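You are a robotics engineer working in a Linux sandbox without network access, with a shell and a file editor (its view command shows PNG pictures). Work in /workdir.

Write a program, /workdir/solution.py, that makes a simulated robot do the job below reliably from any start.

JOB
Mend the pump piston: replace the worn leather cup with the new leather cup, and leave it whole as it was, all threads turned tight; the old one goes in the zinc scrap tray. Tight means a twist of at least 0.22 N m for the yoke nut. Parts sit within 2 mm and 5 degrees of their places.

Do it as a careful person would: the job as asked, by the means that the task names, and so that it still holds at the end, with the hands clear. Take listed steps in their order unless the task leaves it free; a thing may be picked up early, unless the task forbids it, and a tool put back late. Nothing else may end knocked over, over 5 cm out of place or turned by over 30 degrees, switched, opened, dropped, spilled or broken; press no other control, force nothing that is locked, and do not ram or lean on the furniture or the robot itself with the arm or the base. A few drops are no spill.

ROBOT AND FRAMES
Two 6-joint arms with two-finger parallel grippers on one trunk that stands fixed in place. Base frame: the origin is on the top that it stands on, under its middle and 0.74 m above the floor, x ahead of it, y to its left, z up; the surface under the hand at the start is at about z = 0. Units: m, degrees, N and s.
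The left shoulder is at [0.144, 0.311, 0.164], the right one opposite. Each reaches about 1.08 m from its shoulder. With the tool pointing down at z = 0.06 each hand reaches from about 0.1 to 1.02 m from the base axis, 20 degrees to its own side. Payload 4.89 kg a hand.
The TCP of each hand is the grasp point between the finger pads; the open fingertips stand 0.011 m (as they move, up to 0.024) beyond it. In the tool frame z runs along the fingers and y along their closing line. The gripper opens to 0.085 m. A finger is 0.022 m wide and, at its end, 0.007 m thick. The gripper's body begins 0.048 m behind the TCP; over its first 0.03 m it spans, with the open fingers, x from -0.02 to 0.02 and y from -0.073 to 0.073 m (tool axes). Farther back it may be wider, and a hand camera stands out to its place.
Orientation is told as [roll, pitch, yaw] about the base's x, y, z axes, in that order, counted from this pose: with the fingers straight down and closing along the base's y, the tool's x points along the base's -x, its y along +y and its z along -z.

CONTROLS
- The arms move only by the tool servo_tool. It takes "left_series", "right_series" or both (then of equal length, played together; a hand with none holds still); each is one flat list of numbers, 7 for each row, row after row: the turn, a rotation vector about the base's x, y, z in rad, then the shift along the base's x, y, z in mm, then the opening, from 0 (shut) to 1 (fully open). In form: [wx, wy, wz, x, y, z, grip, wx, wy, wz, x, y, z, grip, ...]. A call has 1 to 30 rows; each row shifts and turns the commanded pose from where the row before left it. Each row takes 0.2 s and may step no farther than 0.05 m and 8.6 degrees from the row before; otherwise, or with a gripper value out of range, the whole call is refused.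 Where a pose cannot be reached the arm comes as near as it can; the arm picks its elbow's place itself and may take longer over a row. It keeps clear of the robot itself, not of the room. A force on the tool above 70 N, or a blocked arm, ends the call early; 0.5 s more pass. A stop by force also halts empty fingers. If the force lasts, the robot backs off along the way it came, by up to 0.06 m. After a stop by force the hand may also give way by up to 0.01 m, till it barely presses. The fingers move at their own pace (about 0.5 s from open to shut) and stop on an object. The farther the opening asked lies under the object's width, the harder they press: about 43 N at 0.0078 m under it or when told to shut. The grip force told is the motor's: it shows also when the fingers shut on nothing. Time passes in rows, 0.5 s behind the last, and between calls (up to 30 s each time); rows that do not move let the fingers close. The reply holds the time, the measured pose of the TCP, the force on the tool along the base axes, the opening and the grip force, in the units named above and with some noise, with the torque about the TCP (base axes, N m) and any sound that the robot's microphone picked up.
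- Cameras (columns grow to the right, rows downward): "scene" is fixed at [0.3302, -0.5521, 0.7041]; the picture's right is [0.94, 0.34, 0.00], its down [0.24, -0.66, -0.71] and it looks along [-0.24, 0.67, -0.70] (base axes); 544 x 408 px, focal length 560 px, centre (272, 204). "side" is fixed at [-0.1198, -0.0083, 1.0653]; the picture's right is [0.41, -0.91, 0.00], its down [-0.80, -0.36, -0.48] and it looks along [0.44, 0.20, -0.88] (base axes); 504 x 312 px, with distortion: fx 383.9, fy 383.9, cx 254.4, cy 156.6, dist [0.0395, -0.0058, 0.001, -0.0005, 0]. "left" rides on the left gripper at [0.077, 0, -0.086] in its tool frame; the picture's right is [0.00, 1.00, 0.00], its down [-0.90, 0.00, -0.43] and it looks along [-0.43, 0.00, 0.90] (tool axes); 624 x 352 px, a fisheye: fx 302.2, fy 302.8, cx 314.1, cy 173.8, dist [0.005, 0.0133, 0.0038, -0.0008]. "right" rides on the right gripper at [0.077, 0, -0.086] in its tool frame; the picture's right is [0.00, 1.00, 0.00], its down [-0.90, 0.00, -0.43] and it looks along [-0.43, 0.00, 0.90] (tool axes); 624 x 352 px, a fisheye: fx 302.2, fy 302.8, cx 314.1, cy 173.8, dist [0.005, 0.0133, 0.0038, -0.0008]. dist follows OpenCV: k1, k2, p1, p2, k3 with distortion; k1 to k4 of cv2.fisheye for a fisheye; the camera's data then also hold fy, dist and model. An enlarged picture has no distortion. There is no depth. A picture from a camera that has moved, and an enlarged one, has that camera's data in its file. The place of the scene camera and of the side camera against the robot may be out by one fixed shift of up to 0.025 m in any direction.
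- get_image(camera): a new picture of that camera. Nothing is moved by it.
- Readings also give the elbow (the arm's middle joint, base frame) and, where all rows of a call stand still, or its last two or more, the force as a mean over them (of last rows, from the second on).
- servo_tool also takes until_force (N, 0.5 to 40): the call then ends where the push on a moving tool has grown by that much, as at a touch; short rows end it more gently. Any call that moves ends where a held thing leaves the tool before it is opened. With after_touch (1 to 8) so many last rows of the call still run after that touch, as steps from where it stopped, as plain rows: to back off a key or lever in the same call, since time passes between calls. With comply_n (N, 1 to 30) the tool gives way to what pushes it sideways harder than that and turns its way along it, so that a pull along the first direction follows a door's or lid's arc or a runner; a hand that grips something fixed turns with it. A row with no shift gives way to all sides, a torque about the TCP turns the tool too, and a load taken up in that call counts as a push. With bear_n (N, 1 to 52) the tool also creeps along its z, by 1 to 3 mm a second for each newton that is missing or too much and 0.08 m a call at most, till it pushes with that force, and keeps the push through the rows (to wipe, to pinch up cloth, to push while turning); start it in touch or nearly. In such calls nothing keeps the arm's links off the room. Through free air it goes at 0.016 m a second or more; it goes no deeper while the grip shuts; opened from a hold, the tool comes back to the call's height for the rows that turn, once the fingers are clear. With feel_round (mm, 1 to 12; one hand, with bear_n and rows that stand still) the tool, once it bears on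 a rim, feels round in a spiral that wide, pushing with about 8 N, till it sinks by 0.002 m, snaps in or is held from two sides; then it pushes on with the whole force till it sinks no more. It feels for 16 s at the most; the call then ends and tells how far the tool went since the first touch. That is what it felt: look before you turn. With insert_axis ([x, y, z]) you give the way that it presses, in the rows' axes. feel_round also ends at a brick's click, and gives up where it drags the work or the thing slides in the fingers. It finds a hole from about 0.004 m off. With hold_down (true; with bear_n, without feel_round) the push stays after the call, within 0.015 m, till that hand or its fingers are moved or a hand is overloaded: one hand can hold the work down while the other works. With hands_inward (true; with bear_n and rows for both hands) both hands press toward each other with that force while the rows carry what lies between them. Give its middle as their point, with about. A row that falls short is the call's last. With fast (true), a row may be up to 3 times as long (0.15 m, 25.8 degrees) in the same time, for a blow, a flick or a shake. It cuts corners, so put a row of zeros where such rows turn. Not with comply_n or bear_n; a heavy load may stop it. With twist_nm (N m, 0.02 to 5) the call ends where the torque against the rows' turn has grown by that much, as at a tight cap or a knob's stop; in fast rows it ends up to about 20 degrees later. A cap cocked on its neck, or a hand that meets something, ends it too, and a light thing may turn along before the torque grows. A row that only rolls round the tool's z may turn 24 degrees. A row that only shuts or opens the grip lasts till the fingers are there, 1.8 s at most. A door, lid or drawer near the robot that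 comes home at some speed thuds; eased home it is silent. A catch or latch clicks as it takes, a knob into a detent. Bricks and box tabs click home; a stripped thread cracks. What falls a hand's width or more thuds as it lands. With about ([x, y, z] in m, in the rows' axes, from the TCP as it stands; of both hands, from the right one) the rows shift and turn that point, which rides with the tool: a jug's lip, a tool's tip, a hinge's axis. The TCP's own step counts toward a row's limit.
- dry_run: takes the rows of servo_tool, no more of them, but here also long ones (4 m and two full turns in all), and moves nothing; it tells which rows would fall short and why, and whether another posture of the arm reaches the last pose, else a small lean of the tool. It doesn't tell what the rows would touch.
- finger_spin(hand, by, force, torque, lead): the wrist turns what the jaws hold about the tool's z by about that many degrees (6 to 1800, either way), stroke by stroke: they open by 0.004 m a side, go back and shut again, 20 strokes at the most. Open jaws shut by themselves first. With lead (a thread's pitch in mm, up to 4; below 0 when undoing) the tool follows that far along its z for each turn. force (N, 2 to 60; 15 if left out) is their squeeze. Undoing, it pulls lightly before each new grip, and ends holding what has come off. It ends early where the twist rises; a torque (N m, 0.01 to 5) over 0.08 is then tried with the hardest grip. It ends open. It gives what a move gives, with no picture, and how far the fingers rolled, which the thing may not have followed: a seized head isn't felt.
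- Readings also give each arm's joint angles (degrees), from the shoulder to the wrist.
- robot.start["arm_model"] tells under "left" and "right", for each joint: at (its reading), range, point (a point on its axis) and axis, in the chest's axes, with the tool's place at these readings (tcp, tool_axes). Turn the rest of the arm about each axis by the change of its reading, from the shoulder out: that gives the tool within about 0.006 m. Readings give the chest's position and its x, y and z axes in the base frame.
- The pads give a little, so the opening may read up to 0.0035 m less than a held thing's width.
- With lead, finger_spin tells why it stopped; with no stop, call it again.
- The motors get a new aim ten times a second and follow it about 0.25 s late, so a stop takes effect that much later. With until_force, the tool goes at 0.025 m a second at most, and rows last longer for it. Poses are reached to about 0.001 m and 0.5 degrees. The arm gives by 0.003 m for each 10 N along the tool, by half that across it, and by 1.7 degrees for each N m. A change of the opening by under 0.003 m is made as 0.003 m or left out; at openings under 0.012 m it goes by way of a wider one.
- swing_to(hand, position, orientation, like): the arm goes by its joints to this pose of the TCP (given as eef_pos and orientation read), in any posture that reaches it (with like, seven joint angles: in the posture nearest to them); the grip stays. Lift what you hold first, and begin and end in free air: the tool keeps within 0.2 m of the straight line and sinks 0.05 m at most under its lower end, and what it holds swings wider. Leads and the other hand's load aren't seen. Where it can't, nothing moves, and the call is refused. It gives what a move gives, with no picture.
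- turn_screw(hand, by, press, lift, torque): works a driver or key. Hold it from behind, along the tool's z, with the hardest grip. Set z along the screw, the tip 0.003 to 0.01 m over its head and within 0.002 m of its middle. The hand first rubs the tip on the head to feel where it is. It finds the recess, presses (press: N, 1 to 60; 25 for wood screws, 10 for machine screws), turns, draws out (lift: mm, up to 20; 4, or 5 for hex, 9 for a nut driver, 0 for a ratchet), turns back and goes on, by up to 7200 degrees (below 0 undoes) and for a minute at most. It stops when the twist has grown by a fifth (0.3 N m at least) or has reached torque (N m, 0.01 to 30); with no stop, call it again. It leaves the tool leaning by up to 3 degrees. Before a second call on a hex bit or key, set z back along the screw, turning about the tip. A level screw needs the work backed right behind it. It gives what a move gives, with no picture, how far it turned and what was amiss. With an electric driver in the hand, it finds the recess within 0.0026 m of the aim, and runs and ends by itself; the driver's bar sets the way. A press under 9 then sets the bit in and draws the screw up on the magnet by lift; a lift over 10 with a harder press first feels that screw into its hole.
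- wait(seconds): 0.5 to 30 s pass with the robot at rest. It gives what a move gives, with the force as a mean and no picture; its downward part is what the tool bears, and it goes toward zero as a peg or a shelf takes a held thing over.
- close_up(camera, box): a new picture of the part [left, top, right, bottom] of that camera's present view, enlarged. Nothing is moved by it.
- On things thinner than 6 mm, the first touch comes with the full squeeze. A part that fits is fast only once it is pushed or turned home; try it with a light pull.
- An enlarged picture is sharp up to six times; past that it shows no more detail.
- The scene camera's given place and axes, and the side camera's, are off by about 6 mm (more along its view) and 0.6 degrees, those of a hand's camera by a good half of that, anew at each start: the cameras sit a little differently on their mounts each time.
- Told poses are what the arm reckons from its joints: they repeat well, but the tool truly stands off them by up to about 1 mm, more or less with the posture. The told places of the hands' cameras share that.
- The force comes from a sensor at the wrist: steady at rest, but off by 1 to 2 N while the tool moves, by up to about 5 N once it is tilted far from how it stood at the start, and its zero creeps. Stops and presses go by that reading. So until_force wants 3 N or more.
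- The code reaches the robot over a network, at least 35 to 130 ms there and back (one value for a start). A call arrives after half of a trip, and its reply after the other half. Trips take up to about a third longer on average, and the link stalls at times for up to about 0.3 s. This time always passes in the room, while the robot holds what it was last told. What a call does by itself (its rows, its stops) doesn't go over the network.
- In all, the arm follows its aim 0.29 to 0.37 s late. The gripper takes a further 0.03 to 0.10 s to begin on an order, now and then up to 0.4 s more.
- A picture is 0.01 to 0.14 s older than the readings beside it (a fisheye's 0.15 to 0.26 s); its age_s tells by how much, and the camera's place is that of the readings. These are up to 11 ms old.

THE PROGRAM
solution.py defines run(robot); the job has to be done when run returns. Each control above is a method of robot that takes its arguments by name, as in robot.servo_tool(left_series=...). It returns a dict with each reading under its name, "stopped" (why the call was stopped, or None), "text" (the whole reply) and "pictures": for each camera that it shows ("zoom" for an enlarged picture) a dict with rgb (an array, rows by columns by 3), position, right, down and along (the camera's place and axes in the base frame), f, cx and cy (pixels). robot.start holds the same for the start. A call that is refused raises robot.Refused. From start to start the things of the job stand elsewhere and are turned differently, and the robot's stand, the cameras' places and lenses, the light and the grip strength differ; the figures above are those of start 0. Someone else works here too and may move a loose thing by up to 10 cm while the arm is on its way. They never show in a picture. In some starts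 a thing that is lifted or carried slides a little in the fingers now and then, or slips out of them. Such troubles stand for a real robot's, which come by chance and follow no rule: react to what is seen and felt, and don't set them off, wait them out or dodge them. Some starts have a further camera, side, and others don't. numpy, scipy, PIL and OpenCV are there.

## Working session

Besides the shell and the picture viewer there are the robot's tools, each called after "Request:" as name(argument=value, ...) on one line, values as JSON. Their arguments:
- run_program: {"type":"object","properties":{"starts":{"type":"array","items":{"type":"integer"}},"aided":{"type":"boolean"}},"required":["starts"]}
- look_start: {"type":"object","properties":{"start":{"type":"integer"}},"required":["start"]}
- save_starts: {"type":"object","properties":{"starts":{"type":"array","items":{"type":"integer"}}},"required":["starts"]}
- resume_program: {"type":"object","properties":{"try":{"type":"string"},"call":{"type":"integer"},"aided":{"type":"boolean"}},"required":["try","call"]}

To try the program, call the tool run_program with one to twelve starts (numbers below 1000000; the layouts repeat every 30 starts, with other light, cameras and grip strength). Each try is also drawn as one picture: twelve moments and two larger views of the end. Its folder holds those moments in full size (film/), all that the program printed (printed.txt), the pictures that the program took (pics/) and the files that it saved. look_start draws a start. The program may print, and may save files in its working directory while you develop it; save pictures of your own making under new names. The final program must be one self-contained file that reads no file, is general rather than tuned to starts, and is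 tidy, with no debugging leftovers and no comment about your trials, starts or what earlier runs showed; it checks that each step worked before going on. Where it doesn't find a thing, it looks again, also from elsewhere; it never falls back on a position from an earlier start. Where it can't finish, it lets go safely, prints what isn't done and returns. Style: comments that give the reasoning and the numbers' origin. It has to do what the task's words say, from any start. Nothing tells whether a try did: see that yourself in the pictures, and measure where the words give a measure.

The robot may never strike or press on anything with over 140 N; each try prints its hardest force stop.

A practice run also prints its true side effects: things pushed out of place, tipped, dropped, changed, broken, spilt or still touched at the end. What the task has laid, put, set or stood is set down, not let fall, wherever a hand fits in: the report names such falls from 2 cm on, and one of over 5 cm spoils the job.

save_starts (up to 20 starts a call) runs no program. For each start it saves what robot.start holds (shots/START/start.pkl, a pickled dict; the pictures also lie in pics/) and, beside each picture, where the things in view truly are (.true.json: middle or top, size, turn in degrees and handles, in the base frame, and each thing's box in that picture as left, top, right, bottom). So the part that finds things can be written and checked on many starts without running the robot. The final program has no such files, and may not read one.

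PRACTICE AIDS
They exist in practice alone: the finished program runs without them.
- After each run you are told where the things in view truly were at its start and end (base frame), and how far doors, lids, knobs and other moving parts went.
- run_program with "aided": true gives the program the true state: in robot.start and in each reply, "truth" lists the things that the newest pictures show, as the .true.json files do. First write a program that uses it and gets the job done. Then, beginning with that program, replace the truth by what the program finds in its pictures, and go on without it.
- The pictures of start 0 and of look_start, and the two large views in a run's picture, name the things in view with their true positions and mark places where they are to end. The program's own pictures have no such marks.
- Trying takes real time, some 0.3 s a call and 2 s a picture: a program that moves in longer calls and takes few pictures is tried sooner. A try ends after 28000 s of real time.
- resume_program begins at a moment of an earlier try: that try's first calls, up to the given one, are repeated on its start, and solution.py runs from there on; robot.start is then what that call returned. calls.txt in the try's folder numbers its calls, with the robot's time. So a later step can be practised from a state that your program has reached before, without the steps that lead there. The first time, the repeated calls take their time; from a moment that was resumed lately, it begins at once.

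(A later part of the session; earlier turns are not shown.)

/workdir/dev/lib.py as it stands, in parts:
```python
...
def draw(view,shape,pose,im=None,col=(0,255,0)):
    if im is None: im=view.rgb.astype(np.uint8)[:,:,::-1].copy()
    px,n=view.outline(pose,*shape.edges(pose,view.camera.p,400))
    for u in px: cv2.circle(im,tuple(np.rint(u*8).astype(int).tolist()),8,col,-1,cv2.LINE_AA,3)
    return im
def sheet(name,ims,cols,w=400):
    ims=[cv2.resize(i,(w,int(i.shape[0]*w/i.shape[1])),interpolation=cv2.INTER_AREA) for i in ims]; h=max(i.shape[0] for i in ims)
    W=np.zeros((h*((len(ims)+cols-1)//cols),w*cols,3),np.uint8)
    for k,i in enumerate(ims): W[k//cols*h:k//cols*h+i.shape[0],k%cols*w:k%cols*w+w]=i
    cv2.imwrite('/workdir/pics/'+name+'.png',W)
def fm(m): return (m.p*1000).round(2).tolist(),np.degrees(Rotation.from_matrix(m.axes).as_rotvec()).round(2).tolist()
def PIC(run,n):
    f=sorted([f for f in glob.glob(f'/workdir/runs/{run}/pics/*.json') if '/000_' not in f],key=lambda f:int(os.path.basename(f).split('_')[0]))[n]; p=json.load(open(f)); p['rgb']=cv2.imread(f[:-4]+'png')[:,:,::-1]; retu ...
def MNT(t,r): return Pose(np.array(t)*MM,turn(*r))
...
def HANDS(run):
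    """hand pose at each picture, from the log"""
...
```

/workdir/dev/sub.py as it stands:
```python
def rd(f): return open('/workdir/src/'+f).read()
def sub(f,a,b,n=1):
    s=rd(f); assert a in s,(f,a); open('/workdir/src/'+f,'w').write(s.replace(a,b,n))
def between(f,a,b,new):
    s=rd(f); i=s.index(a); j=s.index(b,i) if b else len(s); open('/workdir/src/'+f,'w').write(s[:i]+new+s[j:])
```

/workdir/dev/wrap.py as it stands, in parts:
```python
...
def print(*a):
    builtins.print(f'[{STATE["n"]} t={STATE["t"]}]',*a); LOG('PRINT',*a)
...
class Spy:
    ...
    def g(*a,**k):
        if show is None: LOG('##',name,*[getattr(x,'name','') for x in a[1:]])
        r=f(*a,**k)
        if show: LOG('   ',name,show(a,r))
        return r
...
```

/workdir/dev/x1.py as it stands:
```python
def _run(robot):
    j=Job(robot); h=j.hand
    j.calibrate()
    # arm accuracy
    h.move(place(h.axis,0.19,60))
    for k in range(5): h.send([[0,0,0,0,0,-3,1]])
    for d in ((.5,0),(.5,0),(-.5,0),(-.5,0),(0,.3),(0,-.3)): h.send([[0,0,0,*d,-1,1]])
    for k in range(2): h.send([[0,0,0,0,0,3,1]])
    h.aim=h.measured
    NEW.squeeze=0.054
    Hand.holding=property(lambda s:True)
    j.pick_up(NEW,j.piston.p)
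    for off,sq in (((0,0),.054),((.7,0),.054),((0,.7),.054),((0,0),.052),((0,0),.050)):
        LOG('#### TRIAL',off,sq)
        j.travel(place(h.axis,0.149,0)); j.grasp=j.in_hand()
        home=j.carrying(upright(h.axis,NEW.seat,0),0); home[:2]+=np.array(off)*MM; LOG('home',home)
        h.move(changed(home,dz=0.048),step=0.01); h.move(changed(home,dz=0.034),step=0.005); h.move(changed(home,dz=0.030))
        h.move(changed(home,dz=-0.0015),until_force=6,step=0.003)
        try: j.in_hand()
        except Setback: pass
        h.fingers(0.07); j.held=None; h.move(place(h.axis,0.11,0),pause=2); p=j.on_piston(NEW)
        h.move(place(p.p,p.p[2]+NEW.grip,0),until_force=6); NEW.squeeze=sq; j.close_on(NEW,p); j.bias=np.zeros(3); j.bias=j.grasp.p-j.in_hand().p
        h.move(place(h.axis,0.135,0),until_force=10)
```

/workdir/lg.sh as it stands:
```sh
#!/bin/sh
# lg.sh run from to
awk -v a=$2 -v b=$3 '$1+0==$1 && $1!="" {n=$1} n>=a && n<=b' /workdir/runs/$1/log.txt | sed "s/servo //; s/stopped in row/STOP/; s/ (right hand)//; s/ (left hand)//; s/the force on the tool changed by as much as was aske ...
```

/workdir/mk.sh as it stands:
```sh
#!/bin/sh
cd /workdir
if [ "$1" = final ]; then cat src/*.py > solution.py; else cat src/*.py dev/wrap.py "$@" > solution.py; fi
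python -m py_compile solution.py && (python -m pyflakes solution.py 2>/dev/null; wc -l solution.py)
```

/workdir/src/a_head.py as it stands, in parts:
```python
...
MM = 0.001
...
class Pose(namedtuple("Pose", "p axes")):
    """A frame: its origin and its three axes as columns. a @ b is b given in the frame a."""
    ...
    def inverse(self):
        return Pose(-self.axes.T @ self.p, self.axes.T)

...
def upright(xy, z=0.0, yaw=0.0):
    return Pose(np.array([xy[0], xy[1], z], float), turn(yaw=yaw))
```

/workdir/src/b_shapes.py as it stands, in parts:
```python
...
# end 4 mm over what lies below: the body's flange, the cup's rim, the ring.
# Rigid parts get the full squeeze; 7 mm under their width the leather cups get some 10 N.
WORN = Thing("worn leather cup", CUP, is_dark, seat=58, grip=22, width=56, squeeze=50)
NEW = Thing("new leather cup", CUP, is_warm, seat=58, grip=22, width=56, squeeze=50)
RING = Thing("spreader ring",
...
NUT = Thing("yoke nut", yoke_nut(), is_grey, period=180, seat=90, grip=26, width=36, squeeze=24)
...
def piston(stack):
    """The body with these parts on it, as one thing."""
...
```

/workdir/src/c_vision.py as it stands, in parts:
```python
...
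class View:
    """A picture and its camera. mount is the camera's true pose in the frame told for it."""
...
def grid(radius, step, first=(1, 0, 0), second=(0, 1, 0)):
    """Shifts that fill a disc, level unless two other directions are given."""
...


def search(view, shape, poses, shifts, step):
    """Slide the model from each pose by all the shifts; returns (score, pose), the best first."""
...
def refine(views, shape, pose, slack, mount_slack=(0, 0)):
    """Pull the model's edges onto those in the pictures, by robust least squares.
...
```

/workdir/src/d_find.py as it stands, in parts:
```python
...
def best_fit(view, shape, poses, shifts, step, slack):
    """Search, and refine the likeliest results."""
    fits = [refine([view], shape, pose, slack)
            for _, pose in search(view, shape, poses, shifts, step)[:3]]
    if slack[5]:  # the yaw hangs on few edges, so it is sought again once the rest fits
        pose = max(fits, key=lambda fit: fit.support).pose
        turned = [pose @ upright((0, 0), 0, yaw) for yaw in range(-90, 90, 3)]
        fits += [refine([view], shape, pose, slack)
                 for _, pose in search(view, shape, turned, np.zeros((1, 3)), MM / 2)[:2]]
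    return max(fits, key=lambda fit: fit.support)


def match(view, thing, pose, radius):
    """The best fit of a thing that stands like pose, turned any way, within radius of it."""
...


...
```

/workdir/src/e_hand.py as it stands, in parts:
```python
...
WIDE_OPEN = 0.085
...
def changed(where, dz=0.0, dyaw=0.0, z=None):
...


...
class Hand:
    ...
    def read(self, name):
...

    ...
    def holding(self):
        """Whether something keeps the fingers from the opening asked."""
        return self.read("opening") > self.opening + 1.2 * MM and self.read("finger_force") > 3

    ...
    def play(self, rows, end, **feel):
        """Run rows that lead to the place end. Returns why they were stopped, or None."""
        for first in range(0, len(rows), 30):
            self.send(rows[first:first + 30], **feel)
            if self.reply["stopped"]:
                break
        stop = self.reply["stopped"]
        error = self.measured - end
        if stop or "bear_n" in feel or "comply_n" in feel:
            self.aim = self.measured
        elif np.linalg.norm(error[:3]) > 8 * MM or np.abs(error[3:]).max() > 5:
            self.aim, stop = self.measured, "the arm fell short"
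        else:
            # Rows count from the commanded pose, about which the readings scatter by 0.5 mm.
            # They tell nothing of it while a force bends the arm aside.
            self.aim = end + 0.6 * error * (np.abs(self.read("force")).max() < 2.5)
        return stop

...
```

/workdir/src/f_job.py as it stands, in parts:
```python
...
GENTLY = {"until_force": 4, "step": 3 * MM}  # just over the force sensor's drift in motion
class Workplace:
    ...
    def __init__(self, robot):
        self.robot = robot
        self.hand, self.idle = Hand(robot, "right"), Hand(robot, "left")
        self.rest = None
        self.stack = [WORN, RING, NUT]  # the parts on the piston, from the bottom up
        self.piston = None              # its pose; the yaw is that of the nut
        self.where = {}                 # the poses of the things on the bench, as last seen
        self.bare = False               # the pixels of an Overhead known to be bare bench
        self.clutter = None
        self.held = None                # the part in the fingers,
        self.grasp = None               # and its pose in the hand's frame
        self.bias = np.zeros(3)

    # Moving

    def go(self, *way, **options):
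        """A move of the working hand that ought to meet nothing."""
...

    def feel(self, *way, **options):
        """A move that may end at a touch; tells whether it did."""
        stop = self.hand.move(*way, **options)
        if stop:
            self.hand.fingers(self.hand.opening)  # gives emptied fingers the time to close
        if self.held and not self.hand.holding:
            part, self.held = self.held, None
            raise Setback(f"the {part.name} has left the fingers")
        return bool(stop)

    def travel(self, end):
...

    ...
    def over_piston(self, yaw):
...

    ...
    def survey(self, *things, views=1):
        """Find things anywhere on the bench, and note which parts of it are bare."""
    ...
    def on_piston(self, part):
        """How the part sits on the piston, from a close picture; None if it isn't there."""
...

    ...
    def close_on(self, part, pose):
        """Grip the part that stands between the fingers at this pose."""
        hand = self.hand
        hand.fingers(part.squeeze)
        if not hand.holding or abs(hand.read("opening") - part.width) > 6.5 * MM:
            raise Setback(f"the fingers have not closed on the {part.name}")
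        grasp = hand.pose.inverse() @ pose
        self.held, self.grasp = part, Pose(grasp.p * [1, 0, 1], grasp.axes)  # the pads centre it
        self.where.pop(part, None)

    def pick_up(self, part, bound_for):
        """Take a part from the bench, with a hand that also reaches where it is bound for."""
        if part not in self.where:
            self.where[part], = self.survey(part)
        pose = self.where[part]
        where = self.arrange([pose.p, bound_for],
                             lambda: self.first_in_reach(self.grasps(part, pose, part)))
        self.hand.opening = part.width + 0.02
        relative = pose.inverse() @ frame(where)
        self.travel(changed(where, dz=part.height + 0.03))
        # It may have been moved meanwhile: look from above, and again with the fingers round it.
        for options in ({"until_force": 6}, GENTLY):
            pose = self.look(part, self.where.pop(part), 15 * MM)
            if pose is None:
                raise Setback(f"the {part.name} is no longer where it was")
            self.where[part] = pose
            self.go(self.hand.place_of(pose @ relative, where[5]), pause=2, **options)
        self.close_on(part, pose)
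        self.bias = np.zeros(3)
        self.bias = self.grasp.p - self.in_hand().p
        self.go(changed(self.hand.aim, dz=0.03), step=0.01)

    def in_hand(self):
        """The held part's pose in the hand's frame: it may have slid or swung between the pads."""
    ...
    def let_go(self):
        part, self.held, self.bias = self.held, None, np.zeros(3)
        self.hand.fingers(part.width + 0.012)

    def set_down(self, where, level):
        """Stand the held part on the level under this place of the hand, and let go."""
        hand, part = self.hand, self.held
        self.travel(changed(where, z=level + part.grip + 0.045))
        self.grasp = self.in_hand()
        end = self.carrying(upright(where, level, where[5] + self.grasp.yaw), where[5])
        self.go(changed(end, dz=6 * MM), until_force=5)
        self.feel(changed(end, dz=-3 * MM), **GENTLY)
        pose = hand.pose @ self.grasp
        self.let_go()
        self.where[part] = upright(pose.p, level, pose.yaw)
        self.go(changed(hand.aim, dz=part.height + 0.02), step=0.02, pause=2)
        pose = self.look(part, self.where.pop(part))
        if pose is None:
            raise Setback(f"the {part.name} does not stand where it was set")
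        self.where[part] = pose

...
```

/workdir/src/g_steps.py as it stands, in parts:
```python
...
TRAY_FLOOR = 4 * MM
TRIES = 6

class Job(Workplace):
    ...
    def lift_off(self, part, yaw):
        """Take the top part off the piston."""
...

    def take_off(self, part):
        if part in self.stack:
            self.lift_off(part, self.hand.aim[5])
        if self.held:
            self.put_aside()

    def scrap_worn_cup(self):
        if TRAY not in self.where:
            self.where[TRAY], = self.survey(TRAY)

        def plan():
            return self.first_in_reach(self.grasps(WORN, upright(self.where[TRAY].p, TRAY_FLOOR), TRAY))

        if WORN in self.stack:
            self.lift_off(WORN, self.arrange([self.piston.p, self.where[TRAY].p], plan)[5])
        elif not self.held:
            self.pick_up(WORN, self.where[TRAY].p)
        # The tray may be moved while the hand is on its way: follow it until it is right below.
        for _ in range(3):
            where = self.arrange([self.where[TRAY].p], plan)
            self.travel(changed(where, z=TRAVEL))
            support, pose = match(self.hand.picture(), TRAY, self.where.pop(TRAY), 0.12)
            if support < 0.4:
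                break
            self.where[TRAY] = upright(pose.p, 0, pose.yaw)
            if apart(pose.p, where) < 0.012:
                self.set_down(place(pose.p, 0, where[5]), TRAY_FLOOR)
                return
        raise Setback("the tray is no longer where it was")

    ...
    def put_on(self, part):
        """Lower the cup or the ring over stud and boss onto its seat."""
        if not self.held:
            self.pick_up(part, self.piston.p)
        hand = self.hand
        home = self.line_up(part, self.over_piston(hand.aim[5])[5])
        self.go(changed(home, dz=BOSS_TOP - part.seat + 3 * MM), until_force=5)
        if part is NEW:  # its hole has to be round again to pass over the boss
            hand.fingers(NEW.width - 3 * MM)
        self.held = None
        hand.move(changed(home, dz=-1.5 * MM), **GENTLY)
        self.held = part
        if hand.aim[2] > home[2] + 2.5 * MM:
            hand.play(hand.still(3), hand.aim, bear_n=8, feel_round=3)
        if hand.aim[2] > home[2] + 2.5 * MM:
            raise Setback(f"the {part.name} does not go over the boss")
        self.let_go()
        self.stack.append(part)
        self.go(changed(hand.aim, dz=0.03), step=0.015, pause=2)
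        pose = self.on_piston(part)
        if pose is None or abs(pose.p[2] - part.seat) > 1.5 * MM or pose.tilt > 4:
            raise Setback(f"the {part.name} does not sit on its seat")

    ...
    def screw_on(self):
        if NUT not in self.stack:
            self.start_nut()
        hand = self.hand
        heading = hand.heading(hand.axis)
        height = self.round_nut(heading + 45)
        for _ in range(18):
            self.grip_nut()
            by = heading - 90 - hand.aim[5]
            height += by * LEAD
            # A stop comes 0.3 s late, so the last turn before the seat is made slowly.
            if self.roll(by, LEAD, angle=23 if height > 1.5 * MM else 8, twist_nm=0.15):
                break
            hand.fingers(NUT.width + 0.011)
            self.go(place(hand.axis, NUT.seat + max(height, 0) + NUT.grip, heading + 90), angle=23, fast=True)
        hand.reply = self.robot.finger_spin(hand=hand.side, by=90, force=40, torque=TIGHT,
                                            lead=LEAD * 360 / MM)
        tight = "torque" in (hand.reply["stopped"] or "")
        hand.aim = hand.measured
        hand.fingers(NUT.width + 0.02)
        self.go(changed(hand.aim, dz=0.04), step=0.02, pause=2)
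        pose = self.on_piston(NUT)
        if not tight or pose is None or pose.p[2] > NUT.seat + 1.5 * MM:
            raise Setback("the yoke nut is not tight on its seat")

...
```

```bash
cd /workdir && grep refine runs/015_start6/log.txt; cat > dev/t6.py <<'E'
exec(open('/workdir/dev/lib.py').read())
ims=[]
for i in (3,4,5):
    v=View(PIC('015_start6',i-0),MNT([-4.5,2.1,2.2],[.1,.1,.1])); f=match(v,piston([]),upright((.301,0)),.01); print(f.support,fm(f.pose)); ims.append(draw(v,piston([]).shape,f.pose))
sheet('m1',ims,3,500)
E
python dev/t6.py
```

```text
    refine 0.92 [299.1, 1.0, -0.1] [0.0, 0.0, -0.1]
    refine 0.93 [299.2, 1.1, -0.3] [0.0, 0.0, -0.1]
    refine 0.89 [301.2, 0.3, -0.4] [0.0, 0.0, -0.1]
    refine 0.88 [300.5, -1.5, -0.4] [0.0, 0.0, -0.1]
    refine 0.88 [300.6, -1.3, -0.1] [0.0, 0.0, -0.1]
    refine 0.17 [299.7, -0.3, -0.0] [0.0, 0.0, -0.1] mount [0.0, -0.9, -1.3] [0.1, 0.0, 0.0]
0.9231050610542297 ([300.59, -0.23, -0.12], [0.0, 0.0, 0.0])
0.948857843875885 ([300.62, -0.27, -0.28], [0.0, 0.0, 0.0])
0.8839197158813477 ([301.29, -0.15, -0.49], [0.0, 0.0, 0.0])
```

View /workdir/pics/m1.png

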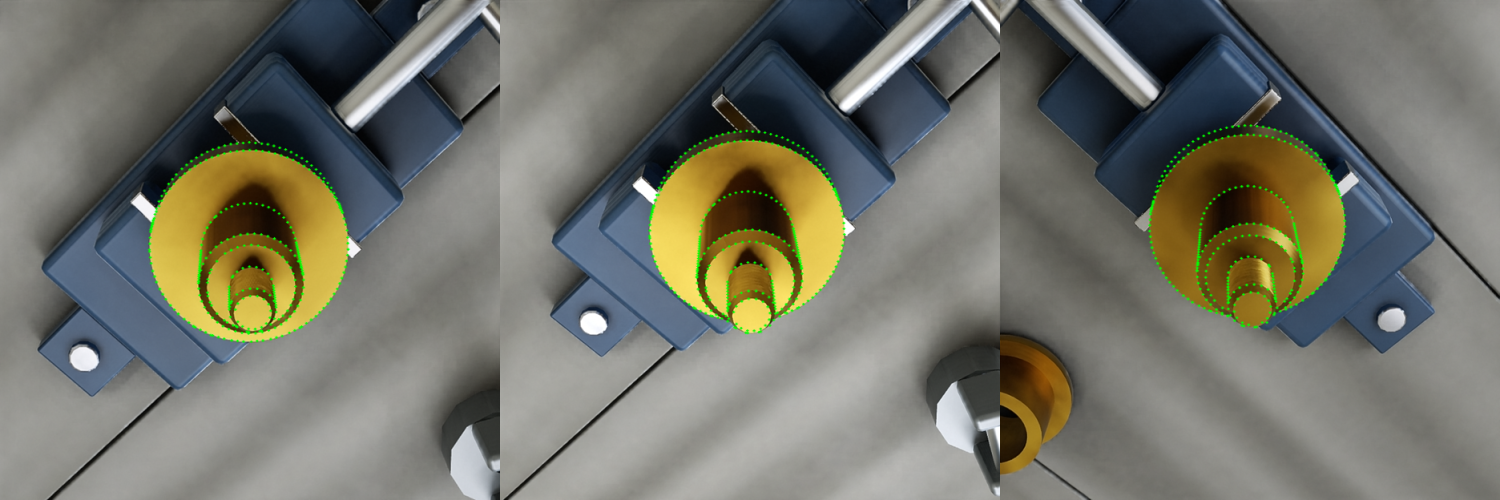

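```bash
cd /workdir && sed -i 's/    j.calibrate()/    h.mount=ORIGIN; j.calibrate()/' dev/x1.py && ./mk.sh dev/r.py dev/x1.py
```

```text
1264 solution.py
```

Request:
resume_program(try="013_start6", call=122, aided=true)

```text
start 6: the program ran to its end; ended at 370 s after 107 calls; force stops 0; side effects: pp leather is still touched; picture: runs/016_start6/film.png
truly, at the start (base frame, m): new leather cup middle [0.206, 0.169, 0.009], turned -110.0 degrees; spreader ring middle [0.3, 0.0, 0.076], turned -90.0 degrees; yoke nut middle [0.3, 0.0, 0.11], turned -90.0 degrees; worn leather cup middle [0.3, 0.0, 0.067], turned -90.0 degrees; scrap top [0.3, -0.25, 0.004], turned -90.0 degrees; tool box lid middle [0.619, 0.45, 0.167], turned to -0.0 degrees (shut 0.0, open 105.0); oil can middle [0.52, -0.36, 0.093], turned -75.0 degrees; leaflet middle [0.613, -0.013, 0.133], turned -91.0 degrees; tool box middle [0.62, 0.45, 0.062], turned -92.0 degrees; pipe wrench middle [0.43, 0.47, 0.015], turned -84.0 degrees; zinc scrap tray middle [0.3, -0.25, 0.011], turned -90.0 degrees; wood varnish tin middle [0.46, -0.57, 0.059], turned -90.0 degrees
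truly, at the end (base frame, m): new leather cup middle [0.3, 0.0, 0.121], turned -169.0 degrees; spreader ring middle [0.42, 0.0, 0.014], turned -88.0 degrees; yoke nut middle [0.18, -0.001, 0.02], turned -26.0 degrees; worn leather cup middle [0.304, -0.252, 0.013], turned -89.0 degrees; scrap top [0.3, -0.25, 0.004], turned -90.0 degrees; zinc scrap tray middle [0.3, -0.25, 0.011], turned -90.0 degrees; leaflet middle [0.613, -0.013, 0.133], turned -91.0 degrees
truly, parts that move: tool box lid turns from 0 (shut) to 105 (open) degrees: -0 at the start, -0 to -0 on the way, -0 at the end
cpu 9 robot 370.3
```

```bash
cd /workdir && grep mount runs/016_start6/log.txt; ./lg.sh 016_start6 137 300 150 | grep -v "refine\|has_col\|^[0-9]* P\|on_piston" | sed 's/ t=[0-9.]*//; s/ T [-0-9.]*//'
```

```text
    refine 0.90 [299.9, -0.2, -0.0] [0.0, 0.0, -0.1] mount [-3.6, 1.1, 1.4] [0.2, -0.1, 0.0]
137 r 14 [-1.0,0.3,-20.2] g85  -> [299.6,-1.1,190.9] [-0.1,0.2,59.7] F [0.4,0.3,0.4] 85.3 0.1
138 r 1 [0.0,0.0,-3.0] g85  -> [299.6,-0.6,187.6] [-0.1,0.1,59.7] F [0.2,0.2,0.1] 85.3 0.1
139 r 1 [0.0,0.0,-3.0] g85  -> [299.6,-0.8,184.6] [-0.1,0.1,59.7] F [-0.1,0.1,0.3] 85.3 0.1
140 r 1 [0.0,0.0,-3.0] g85  -> [299.4,-0.7,181.2] [-0.1,0.2,59.7] F [0.1,0.3,0.5] 85.3 0.1
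141 r 1 [0.0,0.0,-3.0] g85  -> [299.5,-0.8,178.2] [-0.1,0.2,59.7] F [-0.1,0.2,0.5] 85.3 0.1
142 r 1 [0.0,0.0,-3.0] g85  -> [299.5,-0.6,175.1] [-0.1,0.1,59.7] F [0.2,0.1,0.3] 85.3 0.0
143 r 1 [0.5,0.0,-1.0] g85  -> [300.2,-0.7,174.2] [-0.1,0.1,59.7] F [-0.1,-0.1,0.6] 85.3 0.1
144 r 1 [0.5,0.0,-1.0] g85  -> [300.2,-0.4,173.5] [-0.1,0.1,59.7] F [0.1,0.2,0.2] 85.3 0.0
145 r 1 [-0.5,0.0,-1.0] g85  -> [300.0,-0.4,172.4] [-0.1,0.1,59.7] F [0.1,0.2,0.1] 85.3 0.0
146 r 1 [-0.5,0.0,-1.0] g85  -> [299.2,-0.9,171.3] [-0.1,0.1,59.7] F [-0.1,0.0,0.3] 85.3 0.1
147 r 1 [0.0,0.3,-1.0] g85  -> [299.1,0.2,170.4] [-0.1,0.2,59.7] F [0.2,-0.2,0.3] 85.3 0.0
148 r 1 [0.0,-0.3,-1.0] g85  -> [299.4,-0.8,169.2] [-0.1,0.1,59.7] F [0.2,0.1,0.4] 85.3 0.1
149 r 1 [0.0,0.0,3.0] g85  -> [299.3,-0.9,172.1] [-0.1,0.1,59.7] F [0.1,-0.2,-0.2] 85.3 0.0
150 r 1 [0.0,0.0,3.0] g85  -> [299.3,-0.9,175.6] [-0.1,0.1,59.7] F [-0.1,0.0,-0.1] 85.3 0.0
## pick_up new cup 
151 dry right every row is in reach
152 r 13 [-94.3,173.2,-106.6] g76  -> [205.2,172.7,69.1] [0.1,0.1,60.1] F [0.2,-0.2,0.1] 76.0 0.0
154 r 4 [0.5,-3.5,-47.1] g76 u6 -> [206.1,169.2,22.2] [0.1,0.1,60.1] F [0.1,0.3,0.3] 76.0 0.1
156 r 3 [-0.4,0.1,-0.1] g76 u4 -> [206.1,169.2,22.2] [0.1,0.1,60.1] F [0.0,0.1,0.4] 76.0 0.1
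157 r 1 [0.0,0.0,0.0] g54  -> [205.2,168.9,22.5] [0.1,0.1,60.1] F [0.3,0.2,1.2] 55.2 2.2
      TRUE new cup [0.205,0.169,0.009] -110.0 0 [0.0,0.017]
    in_hand [0.3,0.0,-22.5] [-0.2,-0.1,0.0]
159 r 3 [0.0,0.0,30.0] g54  -> [205.5,169.7,51.6] [0.1,0.1,60.1] F [-0.1,-0.1,-0.5] 55.2 2.4
#### TRIAL (0,0) 0.054
160 r 15 [94.2,-169.7,97.2] g54  -> [299.8,-0.6,148.8] [0.2,-0.2,0.1] F [0.0,-0.2,0.2] 55.2 1.8
      TRUE new cup [0.3,0.0,0.135] -170.0 0 [0.126,0.144]
    in_hand [0.7,0.0,-22.7] [-0.2,-0.3,-0.0]
home [ 2.99315989e-01 -3.01863891e-04  8.06731929e-02  2.46110267e-01
162 r 3 [-0.5,0.1,-20.2] g54  -> [299.2,-0.4,128.5] [0.1,0.2,0.1] F [-0.1,0.3,0.3] 55.2 2.0
163 r 3 [0.1,0.1,-13.9] g54  -> [299.4,-0.3,115.0] [0.1,0.2,0.1] F [0.0,-0.2,-0.1] 54.8 2.3
164 r 1 [-0.1,-0.0,-4.2] g54  -> [299.3,-0.0,110.7] [0.1,0.2,0.1] F [0.1,-0.1,0.2] 54.8 2.2
165 r 11 [0.0,-0.2,-31.5] g54 u6 -> [299.0,-0.0,79.3] [0.4,0.3,-0.2] F [0.7,-0.1,1.3] 54.8 2.5
      TRUE new cup [0.3,0.0,0.068] -169.0 2 [0.057,0.078]
    in_hand [0.6,-0.7,-19.4] [-2.5,-1.8,0.1]
167 r 1 [0.0,0.0,0.0] g70  -> [298.9,-0.1,79.2] [0.4,0.3,-0.2] F [0.1,-0.2,0.4] 70.8 0.0
168 r 3 [0.7,-0.1,30.8] g70  -> [299.3,-0.0,109.5] [-0.1,0.2,-0.2] F [0.3,0.2,-0.6] 70.8 0.0
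      TRUE new cup [0.3,0.0,0.067] -169.0 0 [0.058,0.075]
170 r 1 [-0.1,-0.3,-29.7] g70 u6 -> [300.1,-0.4,80.2] [-0.1,0.2,-0.2] F [0.6,0.2,0.6] 70.8 0.0
171 r 1 [0.0,0.0,0.0] g54  -> [300.1,-0.5,80.4] [0.0,0.2,-0.2] F [0.4,0.3,1.2] 54.8 2.7
    in_hand [-0.6,0.1,-21.8] [-0.1,-0.1,-0.0]
173 r 2 [0.1,0.2,54.9] g54 u10 -> [299.6,-0.5,134.8] [-0.1,0.2,-0.2] F [0.0,-0.1,-0.3] 54.8 2.0
#### TRIAL (0.7,0) 0.054
174 r 3 [0.2,0.2,14.1] g54  -> [299.5,-0.7,148.7] [0.1,-0.3,0.3] F [-0.1,0.1,-0.7] 54.8 2.5
      TRUE new cup [0.3,-0.001,0.135] -169.0 0 [0.126,0.144]
    in_hand [-0.6,0.0,-22.5] [-0.1,-0.1,-0.0]
home [ 3.01189478e-01 -2.42599578e-04  8.05326497e-02  1.02138632e-01
176 r 3 [1.5,0.3,-20.3] g54  -> [301.7,0.2,128.8] [0.4,0.4,0.3] F [0.1,0.3,0.4] 54.8 2.8
177 r 3 [-0.3,-0.3,-14.2] g54  -> [300.6,0.2,114.5] [-0.1,0.2,-0.2] F [0.1,0.2,0.3] 54.8 2.7
178 r 1 [0.4,-0.3,-4.0] g54  -> [301.9,-0.6,110.2] [-0.1,0.2,-0.2] F [0.4,0.2,0.4] 54.8 2.8
179 r 11 [-0.4,0.2,-31.3] g54 u6 -> [301.5,-0.6,80.2] [0.3,0.0,0.1] F [-0.8,0.3,2.0] 54.8 2.9
      TRUE new cup [0.301,0.0,0.067] -169.0 1 [0.058,0.076]
    in_hand [-1.3,0.2,-21.7] [0.4,1.6,-0.0]
181 r 1 [0.0,0.0,0.0] g70  -> [301.4,-0.6,79.9] [0.3,0.1,0.1] F [0.3,0.1,0.3] 70.4 0.0
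182 r 3 [-1.5,0.3,30.3] g70  -> [299.6,-0.2,109.8] [0.3,0.1,0.1] F [0.3,0.0,-0.4] 70.4 0.1
      TRUE new cup [0.301,0.0,0.067] -169.0 0 [0.058,0.075]
184 r 1 [0.4,-0.2,-29.5] g70 u6 -> [300.0,-0.9,80.8] [-0.2,-0.1,0.1] F [0.0,0.2,0.3] 70.4 0.1
185 r 1 [0.0,0.0,0.0] g54  -> [299.9,-0.8,80.9] [-0.2,-0.1,0.1] F [0.2,0.3,0.3] 56.0 3.6
      TRUE new cup [0.3,-0.001,0.067] -169.0 0 [0.058,0.075]
    in_hand [0.1,0.1,-22.6] [0.1,0.2,-0.0]
187 r 2 [-0.2,0.5,54.3] g54 u10 -> [299.9,-0.6,135.2] [-0.2,-0.1,0.1] F [0.3,0.1,-0.6] 56.0 4.6
#### TRIAL (0,0.7) 0.054
188 r 3 [-0.0,0.2,13.9] g54  -> [299.8,-0.1,148.7] [0.2,0.0,-0.4] F [0.1,0.2,-0.5] 56.0 4.0
      TRUE new cup [0.3,0.0,0.134] -170.0 1 [0.126,0.143]
    in_hand [0.3,0.0,-22.6] [0.2,0.1,-0.0]
home [ 2.99514001e-01  5.60914652e-04  8.06007551e-02 -1.56256551e-01
190 r 3 [-0.3,0.7,-20.2] g54  -> [299.7,0.9,128.3] [-0.3,-0.1,0.1] F [0.5,0.2,0.1] 56.0 4.0
191 r 3 [-0.1,-0.2,-13.8] g54  -> [300.0,0.0,114.5] [-0.3,-0.1,0.1] F [0.1,0.3,0.2] 56.0 3.9
192 r 1 [-0.3,0.3,-3.9] g54  -> [299.9,0.6,110.7] [-0.3,-0.1,0.1] F [0.0,-0.3,-0.1] 56.0 4.4
193 r 11 [-0.2,-0.0,-31.6] g54 u6 -> [299.8,0.5,80.4] [0.2,0.0,0.1] F [-0.5,-0.7,3.6] 56.0 4.8
      TRUE new cup [0.3,0.001,0.067] -169.0 0 [0.058,0.075]
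    in_hand [0.2,-0.2,-22.1] [-0.3,0.1,0.0]
195 r 1 [0.0,0.0,0.0] g70  -> [299.9,0.7,79.6] [0.2,0.0,-0.4] F [-0.1,0.1,0.0] 70.4 0.0
196 r 3 [0.4,-0.8,30.9] g70  -> [299.7,-0.4,109.8] [0.2,0.0,-0.4] F [-0.2,-0.1,-0.3] 70.4 0.0
198 r 1 [0.1,0.8,-29.5] g70 u6 -> [300.2,0.8,80.4] [0.2,0.0,0.1] F [0.2,0.0,0.2] 70.4 0.1
199 r 1 [0.0,0.0,0.0] g54  -> [300.2,0.7,80.4] [0.2,0.0,0.1] F [0.3,0.0,0.4] 56.0 4.5
    in_hand [-0.1,-0.0,-22.1] [-0.3,0.0,0.0]
201 r 2 [-0.2,-0.9,54.6] g54 u10 -> [300.0,0.3,135.3] [0.2,0.0,0.1] F [0.3,-0.2,-0.9] 56.0 4.8
#### TRIAL (0,0) 0.052
202 r 3 [-0.1,-0.3,13.8] g54  -> [300.4,-0.9,148.6] [0.2,0.0,0.1] F [0.2,-0.2,-0.3] 56.0 4.2
      TRUE new cup [0.3,-0.001,0.135] -169.0 0 [0.126,0.143]
    in_hand [-0.2,0.0,-22.1] [-0.3,-0.1,-0.0]
home [ 3.00139866e-01 -3.25948960e-04  8.01439877e-02  3.35259052e-01
204 r 3 [-0.0,0.3,-20.6] g54  -> [299.8,0.2,127.8] [0.2,0.1,0.1] F [0.2,-0.1,0.1] 56.0 4.7
205 r 3 [0.2,-0.3,-13.8] g54  -> [300.4,-0.4,114.3] [0.2,0.0,0.1] F [0.4,0.1,0.3] 56.0 4.2
206 r 1 [-0.2,0.0,-4.1] g54  -> [300.4,-0.5,110.0] [0.2,0.0,0.1] F [0.1,-0.2,0.0] 56.0 5.1
207 r 11 [-0.2,0.1,-31.4] g54 u6 -> [300.0,-0.6,79.8] [0.7,0.2,-0.4] F [-0.6,-1.4,4.4] 56.0 4.6
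      TRUE new cup [0.3,0.0,0.067] -170.0 0 [0.058,0.075]
    in_hand [-0.3,-0.1,-21.7] [-0.8,-0.2,0.0]
209 r 1 [0.0,0.0,0.0] g70  -> [300.1,-0.6,79.6] [0.7,0.2,-0.4] F [0.3,-0.1,0.2] 70.4 0.0
210 r 3 [-0.3,0.1,31.4] g70  -> [299.4,-0.5,109.9] [0.2,0.0,-0.4] F [0.4,-0.1,-0.4] 70.4 0.1
212 r 1 [0.2,-0.1,-29.7] g70 u6 -> [299.4,-0.3,80.4] [0.2,0.1,0.1] F [0.1,-0.2,0.4] 70.4 0.2
213 r 1 [0.0,0.0,0.0] g52  -> [299.4,-0.3,80.7] [0.2,0.1,0.1] F [0.2,-0.3,1.0] 54.5 4.5
    in_hand [0.6,0.0,-22.6] [-0.3,-0.2,-0.0]
215 r 2 [0.3,0.2,54.7] g52 u10 -> [299.4,-0.5,134.7] [0.2,0.0,0.1] F [0.5,-0.1,-0.5] 54.0 5.6
#### TRIAL (0,0) 0.05
216 r 3 [0.3,0.2,14.2] g52  -> [300.6,-0.3,149.1] [-0.3,-0.1,-0.4] F [0.5,-0.1,-0.2] 54.0 5.1
      TRUE new cup [0.301,0.0,0.135] -170.0 0 [0.126,0.144]
    in_hand [0.3,-0.0,-22.3] [-0.3,-0.0,0.0]
home [ 2.99627055e-01 -3.05034061e-04  8.03155540e-02  2.99557023e-01
218 r 3 [-0.7,-0.0,-20.7] g52  -> [299.5,-0.1,128.2] [0.2,0.1,0.1] F [0.3,-0.3,0.3] 54.0 5.3
219 r 3 [0.1,-0.1,-13.9] g52  -> [299.5,0.2,114.2] [0.2,0.1,0.1] F [-0.1,0.1,0.3] 54.0 5.3
220 r 1 [0.1,-0.3,-3.9] g52  -> [299.5,0.2,110.3] [0.2,0.0,0.1] F [0.3,0.3,0.1] 54.0 5.4
221 r 11 [0.1,-0.3,-31.5] g52 u6 -> [299.9,0.3,80.0] [0.6,0.1,-0.3] F [-0.9,-0.7,4.2] 55.5 9.8
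      TRUE new cup [0.3,0.0,0.067] -170.0 0 [0.058,0.075]
    in_hand [0.1,-0.1,-21.6] [-0.7,0.0,-0.0]
223 r 1 [0.0,0.0,0.0] g70  -> [300.0,0.3,79.9] [0.5,0.1,-0.2] F [0.2,-0.1,0.5] 70.0 0.1
224 r 3 [0.2,0.1,31.2] g70  -> [299.9,-0.6,109.6] [0.1,0.0,-0.2] F [0.4,0.3,-0.1] 70.0 0.1
226 r 1 [0.1,0.9,-29.3] g70 u6 -> [299.9,0.3,80.3] [0.1,0.0,-0.2] F [0.4,-0.2,0.7] 70.0 0.1
227 r 1 [0.0,0.0,0.0] g50  -> [299.9,0.3,80.4] [0.1,0.0,-0.2] F [0.7,-0.4,1.0] 55.2 14.2
      TRUE new cup [0.3,0.0,0.067] -169.0 0 [0.058,0.075]
    in_hand [-0.6,0.0,-21.4] [-0.1,0.5,-0.0]
229 r 2 [-0.1,-0.6,54.6] g50 u10 -> [299.7,0.1,135.2] [0.1,0.0,-0.2] F [0.3,0.0,-0.2] 55.5 16.8
```

```bash
cd /workdir && cat > dev/t5.py <<'E'
exec(open('/workdir/dev/lib.py').read())
H=HANDS('013_start6')[11][0]
v=View(PIC('013_start6',11),MNT([-4.5, 2.1, 2.2],[0.1, 0.1, 0.1]))
shape=NUT.shape
for z in (-29,-28,-27,-26,-25,-24):
    p=H@upright((0.001*(-26-z)*.8-.001,-.001),z*MM,7); f=refine([v],shape,p,(3,3,3,3,3,5)); g=refine([v],shape,f.pose,(3,3,3,3,3,5)); print(z,round(search(v,shape,[p],grid(.001,.0005),MM)[0][0],3),round(f.support,2),fm(H.inverse()@f.pose),round(g.support,2),fm(H.inverse()@g.pose))
E
python dev/t5.py
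```

```text
-29 0.766 0.89 ([-0.07, -0.93, -26.28], [-0.0, -0.48, 7.07]) 0.89 ([-0.08, -0.93, -26.25], [0.0, -0.51, 7.08])
-28 0.771 0.89 ([-0.08, -0.93, -26.27], [-0.0, -0.49, 7.07]) 0.89 ([-0.08, -0.93, -26.25], [0.0, -0.51, 7.08])
-27 0.778 0.89 ([-0.08, -0.93, -26.26], [0.0, -0.5, 7.08]) 0.89 ([-0.08, -0.93, -26.25], [0.0, -0.51, 7.08])
-26 0.772 0.88 ([-0.09, -0.93, -26.24], [0.0, -0.52, 7.09]) 0.88 ([-0.08, -0.93, -26.24], [0.0, -0.52, 7.09])
-25 0.758 0.88 ([-0.09, -0.94, -26.23], [0.01, -0.53, 7.09]) 0.88 ([-0.09, -0.93, -26.24], [0.0, -0.52, 7.09])
-24 0.732 0.88 ([-0.1, -0.94, -26.21], [0.01, -0.55, 7.11]) 0.88 ([-0.09, -0.93, -26.24], [0.0, -0.52, 7.09])
```

```bash
cd /workdir && python - <<'E'
exec(open('dev/sub.py').read())
between('d_find.py','    if slack[5]:  # the yaw','    return max(fits','''    # The yaw hangs on few edges, and the distance on small ones: go over them again from there.
    pose = max(fits, key=lambda fit: fit.support).pose
    turned = [pose @ upright((0, 0), 0, yaw) for yaw in (range(-90, 90, 3) if slack[5] else [0])]
    fits = [refine([view], shape, pose, slack)
            for _, pose in search(view, shape, turned, np.zeros((1, 3)), MM / 2)[:2]]
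''')
sub('e_hand.py','0.6 * error','0.25 * error')
sub('e_hand.py','''        return self.read("opening") > self.opening + 1.2 * MM and self.read("finger_force") > 3''',
'''        return self.read("opening") > self.opening + 0.6 * MM and self.read("finger_force") > 1''')
sub('b_shapes.py','is_warm, seat=58, grip=22, width=56, squeeze=50','is_warm, seat=58, grip=22, width=56, squeeze=52.5')
sub('b_shapes.py','# Rigid parts get the full squeeze; 7 mm under their width the leather cups get some 10 N.','# Metal gets the full squeeze, the hardened worn cup some 15 N, and the soft new one some 4 N,\n# which leaves it nearly round.')
sub('f_job.py','''        self.bias = np.zeros(3)
        self.bias = self.grasp.p - self.in_hand().p
''','')
sub('f_job.py','''        self.bias = np.zeros(3)
''','')
sub('f_job.py','''        grasp = hand.pose.inverse() @ pose
        return Pose(grasp.p + self.bias, grasp.axes)''','''        return hand.pose.inverse() @ pose''')
sub('f_job.py','part, self.held, self.bias = self.held, None, np.zeros(3)','part, self.held = self.held, None')
sub('f_job.py','''        self.go(changed(end, dz=6 * MM), until_force=5)
        self.feel(changed(end, dz=-3 * MM), **GENTLY)
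''','''        self.go(changed(end, dz=8 * MM), until_force=5)
        self.feel(changed(end, dz=-3 * MM), **GENTLY)
''')
between('g_steps.py','        if part is NEW:  # its hole','        if hand.aim[2] > home[2] + 2.5 * MM:\n            raise','''        self.feel(changed(home, dz=-1.5 * MM), until_force=6, step=3 * MM)
        if hand.aim[2] > home[2] + 2.5 * MM:
            self.feel(hand.aim, pause=2, bear_n=8, feel_round=3)
''')
sub('g_steps.py','''    def take_off(self, part):
        if part in self.stack:''','''    def track_down(self, part):
        """Find a part that has gone astray: it may have fallen onto the piston or the bench."""
        if part is self.held or part in self.stack or part in self.where:
            return
        self.hand.opening = WIDE_OPEN
        self.travel(self.over_piston(self.hand.aim[5]))
        if self.on_piston(part):
            self.stack.append(part)
        else:
            self.where[part], = self.survey(part)

    def take_off(self, part):
        self.track_down(part)
        if part in self.stack:''')
sub('g_steps.py','''        if WORN in self.stack:''','''        self.track_down(WORN)
        if WORN in self.stack:''')
sub('g_steps.py','''        if not self.held:
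            self.pick_up(part, self.piston.p)
''','''        self.track_down(part)
        if part in self.stack:
            self.lift_off(part, self.hand.aim[5])
        elif not self.held:
            self.pick_up(part, self.piston.p)
''')
sub('g_steps.py','''        if NUT not in self.stack:''','''        self.track_down(NUT)
        if NUT not in self.stack:''')
sub('f_job.py','''        if part not in self.where:
            self.where[part], = self.survey(part)
''','')
sub('g_steps.py','TRIES = 6','TRIES = 4')
E
./mk.sh
```

```text
1227 solution.py
```

Request:
run_program(starts=[6,7,12,18], aided=true)

```text
start 6: the program ran to its end; ended at 267 s after 174 calls; force stops 0; side effects: none; picture: runs/017_start6/film.png
truly, at the start (base frame, m): new leather cup middle [0.206, 0.169, 0.009], turned -110.0 degrees; spreader ring middle [0.3, 0.0, 0.076], turned -90.0 degrees; yoke nut middle [0.3, 0.0, 0.11], turned -90.0 degrees; worn leather cup middle [0.3, 0.0, 0.067], turned -90.0 degrees; scrap top [0.3, -0.25, 0.004], turned -90.0 degrees; tool box lid middle [0.619, 0.45, 0.167], turned to -0.0 degrees (shut 0.0, open 105.0); oil can middle [0.52, -0.36, 0.093], turned -75.0 degrees; leaflet middle [0.613, -0.013, 0.133], turned -91.0 degrees; tool box middle [0.62, 0.45, 0.062], turned -92.0 degrees; pipe wrench middle [0.43, 0.47, 0.015], turned -84.0 degrees; zinc scrap tray middle [0.3, -0.25, 0.011], turned -90.0 degrees; wood varnish tin middle [0.46, -0.57, 0.059], turned -90.0 degrees
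truly, at the end (base frame, m): new leather cup middle [0.206, 0.169, 0.009], turned -110.0 degrees; spreader ring middle [0.239, 0.017, 0.021], turned -54.0 degrees; yoke nut middle [0.42, 0.0, 0.02], turned 36.0 degrees; worn leather cup middle [0.3, 0.0, 0.067], turned -90.0 degrees; scrap top [0.3, -0.25, 0.004], turned -90.0 degrees; leaflet middle [0.613, -0.013, 0.133], turned -91.0 degrees
truly, parts that move: tool box lid turns from 0 (shut) to 105 (open) degrees: -0 at the start, -0 to -0 on the way, -0 at the end
[100 t=189.8] Setback: the spreader ring has left the fingers.
[124 t=215.0] Setback: not found: spreader ring.
[148 t=239.1] Setback: not found: spreader ring.
[172 t=262.9] Setback: not found: spreader ring.
[172 t=262.9] Gave up: not found: spreader ring. Not done: take off the spreader ring; lay the worn cup in the tray; fit the new cup; put back the spreader ring; screw the yoke nut tight.
cpu 44 robot 266.5

start 7: the program ran to its end; ended at 442 s after 248 calls; force stops 0; side effects: none; picture: runs/017_start7/film.png
truly, at the start (base frame, m): new leather cup middle [0.197, 0.35, 0.009], turned -146.0 degrees; spreader ring middle [0.2, 0.1, 0.076], turned -90.0 degrees; yoke nut middle [0.2, 0.1, 0.11], turned -90.0 degrees; worn leather cup middle [0.2, 0.1, 0.067], turned -90.0 degrees; scrap top [0.2, -0.15, 0.004], turned -90.0 degrees; tool box lid middle [0.519, 0.55, 0.167], turned to -0.0 degrees (shut 0.0, open 105.0); leaflet middle [0.487, 0.086, 0.133], turned -82.0 degrees; tool box middle [0.52, 0.55, 0.062], turned -92.0 degrees; pipe wrench middle [0.33, 0.57, 0.015], turned -84.0 degrees; oil can middle [0.42, -0.26, 0.093], turned -75.0 degrees
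truly, at the end (base frame, m): new leather cup middle [0.201, 0.1, 0.067], turned -145.0 degrees; spreader ring middle [0.201, 0.1, 0.076], turned -58.0 degrees; yoke nut middle [0.2, 0.1, 0.11], turned 83.0 degrees; worn leather cup middle [0.2, -0.15, 0.013], turned -90.0 degrees; scrap top [0.2, -0.15, 0.004], turned -90.0 degrees; leaflet middle [0.487, 0.086, 0.133], turned -82.0 degrees; zinc scrap tray middle [0.2, -0.15, 0.011], turned -90.0 degrees
truly, parts that move: tool box lid turns from 0 (shut) to 105 (open) degrees: -0 at the start, -0 to -0 on the way, -0 at the end
[246 t=439.0] Done: the new cup is fitted, the nut is tight and the worn cup lies in the tray.
cpu 51 robot 442.4

start 12: the program ran to its end; ended at 336 s after 160 calls; force stops 0; side effects: none; picture: runs/017_start12/film.png
truly, at the start (base frame, m): new leather cup middle [0.068, 0.13, 0.009], turned 60.0 degrees; spreader ring middle [0.2, 0.0, 0.076], turned -90.0 degrees; yoke nut middle [0.2, 0.0, 0.11], turned -90.0 degrees; worn leather cup middle [0.2, 0.0, 0.067], turned -90.0 degrees; scrap top [0.2, -0.25, 0.004], turned -90.0 degrees; leaflet middle [0.419, -0.019, 0.133], turned -97.0 degrees; tool box lid middle [0.519, 0.45, 0.167], turned to -0.0 degrees (shut 0.0, open 105.0); oil can middle [0.42, -0.36, 0.093], turned -75.0 degrees; tool box middle [0.52, 0.45, 0.062], turned -92.0 degrees
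truly, at the end (base frame, m): new leather cup middle [0.068, 0.13, 0.009], turned 60.0 degrees; spreader ring middle [0.2, 0.0, 0.076], turned -90.0 degrees; yoke nut middle [0.2, 0.0, 0.11], turned -90.0 degrees; worn leather cup middle [0.2, 0.0, 0.067], turned -90.0 degrees; scrap top [0.2, -0.25, 0.004], turned -90.0 degrees; leaflet middle [0.419, -0.019, 0.133], turned -97.0 degrees; tool box lid middle [0.519, 0.45, 0.167], turned to -0.0 degrees (shut 0.0, open 105.0)
truly, parts that move: tool box lid turns from 0 (shut) to 105 (open) degrees: -0 at the start, -0 to -0 on the way, -0 at the end
[40 t=80.4] Setback: not found: piston, new leather cup.
[81 t=168.7] Setback: not found: piston, new leather cup.
[122 t=258.2] Setback: not found: piston, new leather cup.
[158 t=323.4] Setback: not found: piston, new leather cup.
[158 t=323.4] Gave up: not found: piston, new leather cup. Not done: find the piston, the new cup and the tray; take off the yoke nut; take off the spreader ring; lay the worn cup in the tray; fit the new cup; put back the spreader ring; screw the yoke nut tight.
cpu 270 robot 335.8

start 18: the program ran to its end; ended at 483 s after 282 calls; force stops 0; side effects: none; picture: runs/017_start18/film.png
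truly, at the start (base frame, m): new leather cup middle [0.093, 0.05, 0.009], turned 86.0 degrees; spreader ring middle [0.2, -0.05, 0.076], turned -90.0 degrees; yoke nut middle [0.2, -0.05, 0.11], turned -90.0 degrees; worn leather cup middle [0.2, -0.05, 0.067], turned -90.0 degrees; scrap top [0.2, -0.3, 0.004], turned -90.0 degrees; leaflet middle [0.452, -0.054, 0.133], turned -106.0 degrees; oil can middle [0.42, -0.41, 0.093], turned -75.0 degrees; wood varnish tin middle [0.36, -0.62, 0.059], turned -90.0 degrees; wooden mallet middle [0.59, -0.5, 0.03], turned -86.0 degrees
truly, at the end (base frame, m): new leather cup middle [0.201, -0.05, 0.067], turned 85.0 degrees; spreader ring middle [0.2, -0.05, 0.076], turned -129.0 degrees; yoke nut middle [0.2, -0.05, 0.11], turned 87.0 degrees; worn leather cup middle [0.199, -0.303, 0.013], turned -98.0 degrees; scrap top [0.2, -0.3, 0.004], turned -90.0 degrees; leaflet middle [0.452, -0.054, 0.133], turned -106.0 degrees; zinc scrap tray middle [0.2, -0.3, 0.011], turned -90.0 degrees
truly, parts that move: tool box lid turns from 0 (shut) to 105 (open) degrees: -0 at the start, -0 to -0 on the way, -0 at the end
[82 t=169.5] Setback: the yoke nut has left the fingers.
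[182 t=301.7] Setback: the spreader ring is no longer where it was.
[280 t=479.5] Done: the new cup is fitted, the nut is tight and the worn cup lies in the tray.
cpu 43 robot 483.0
```

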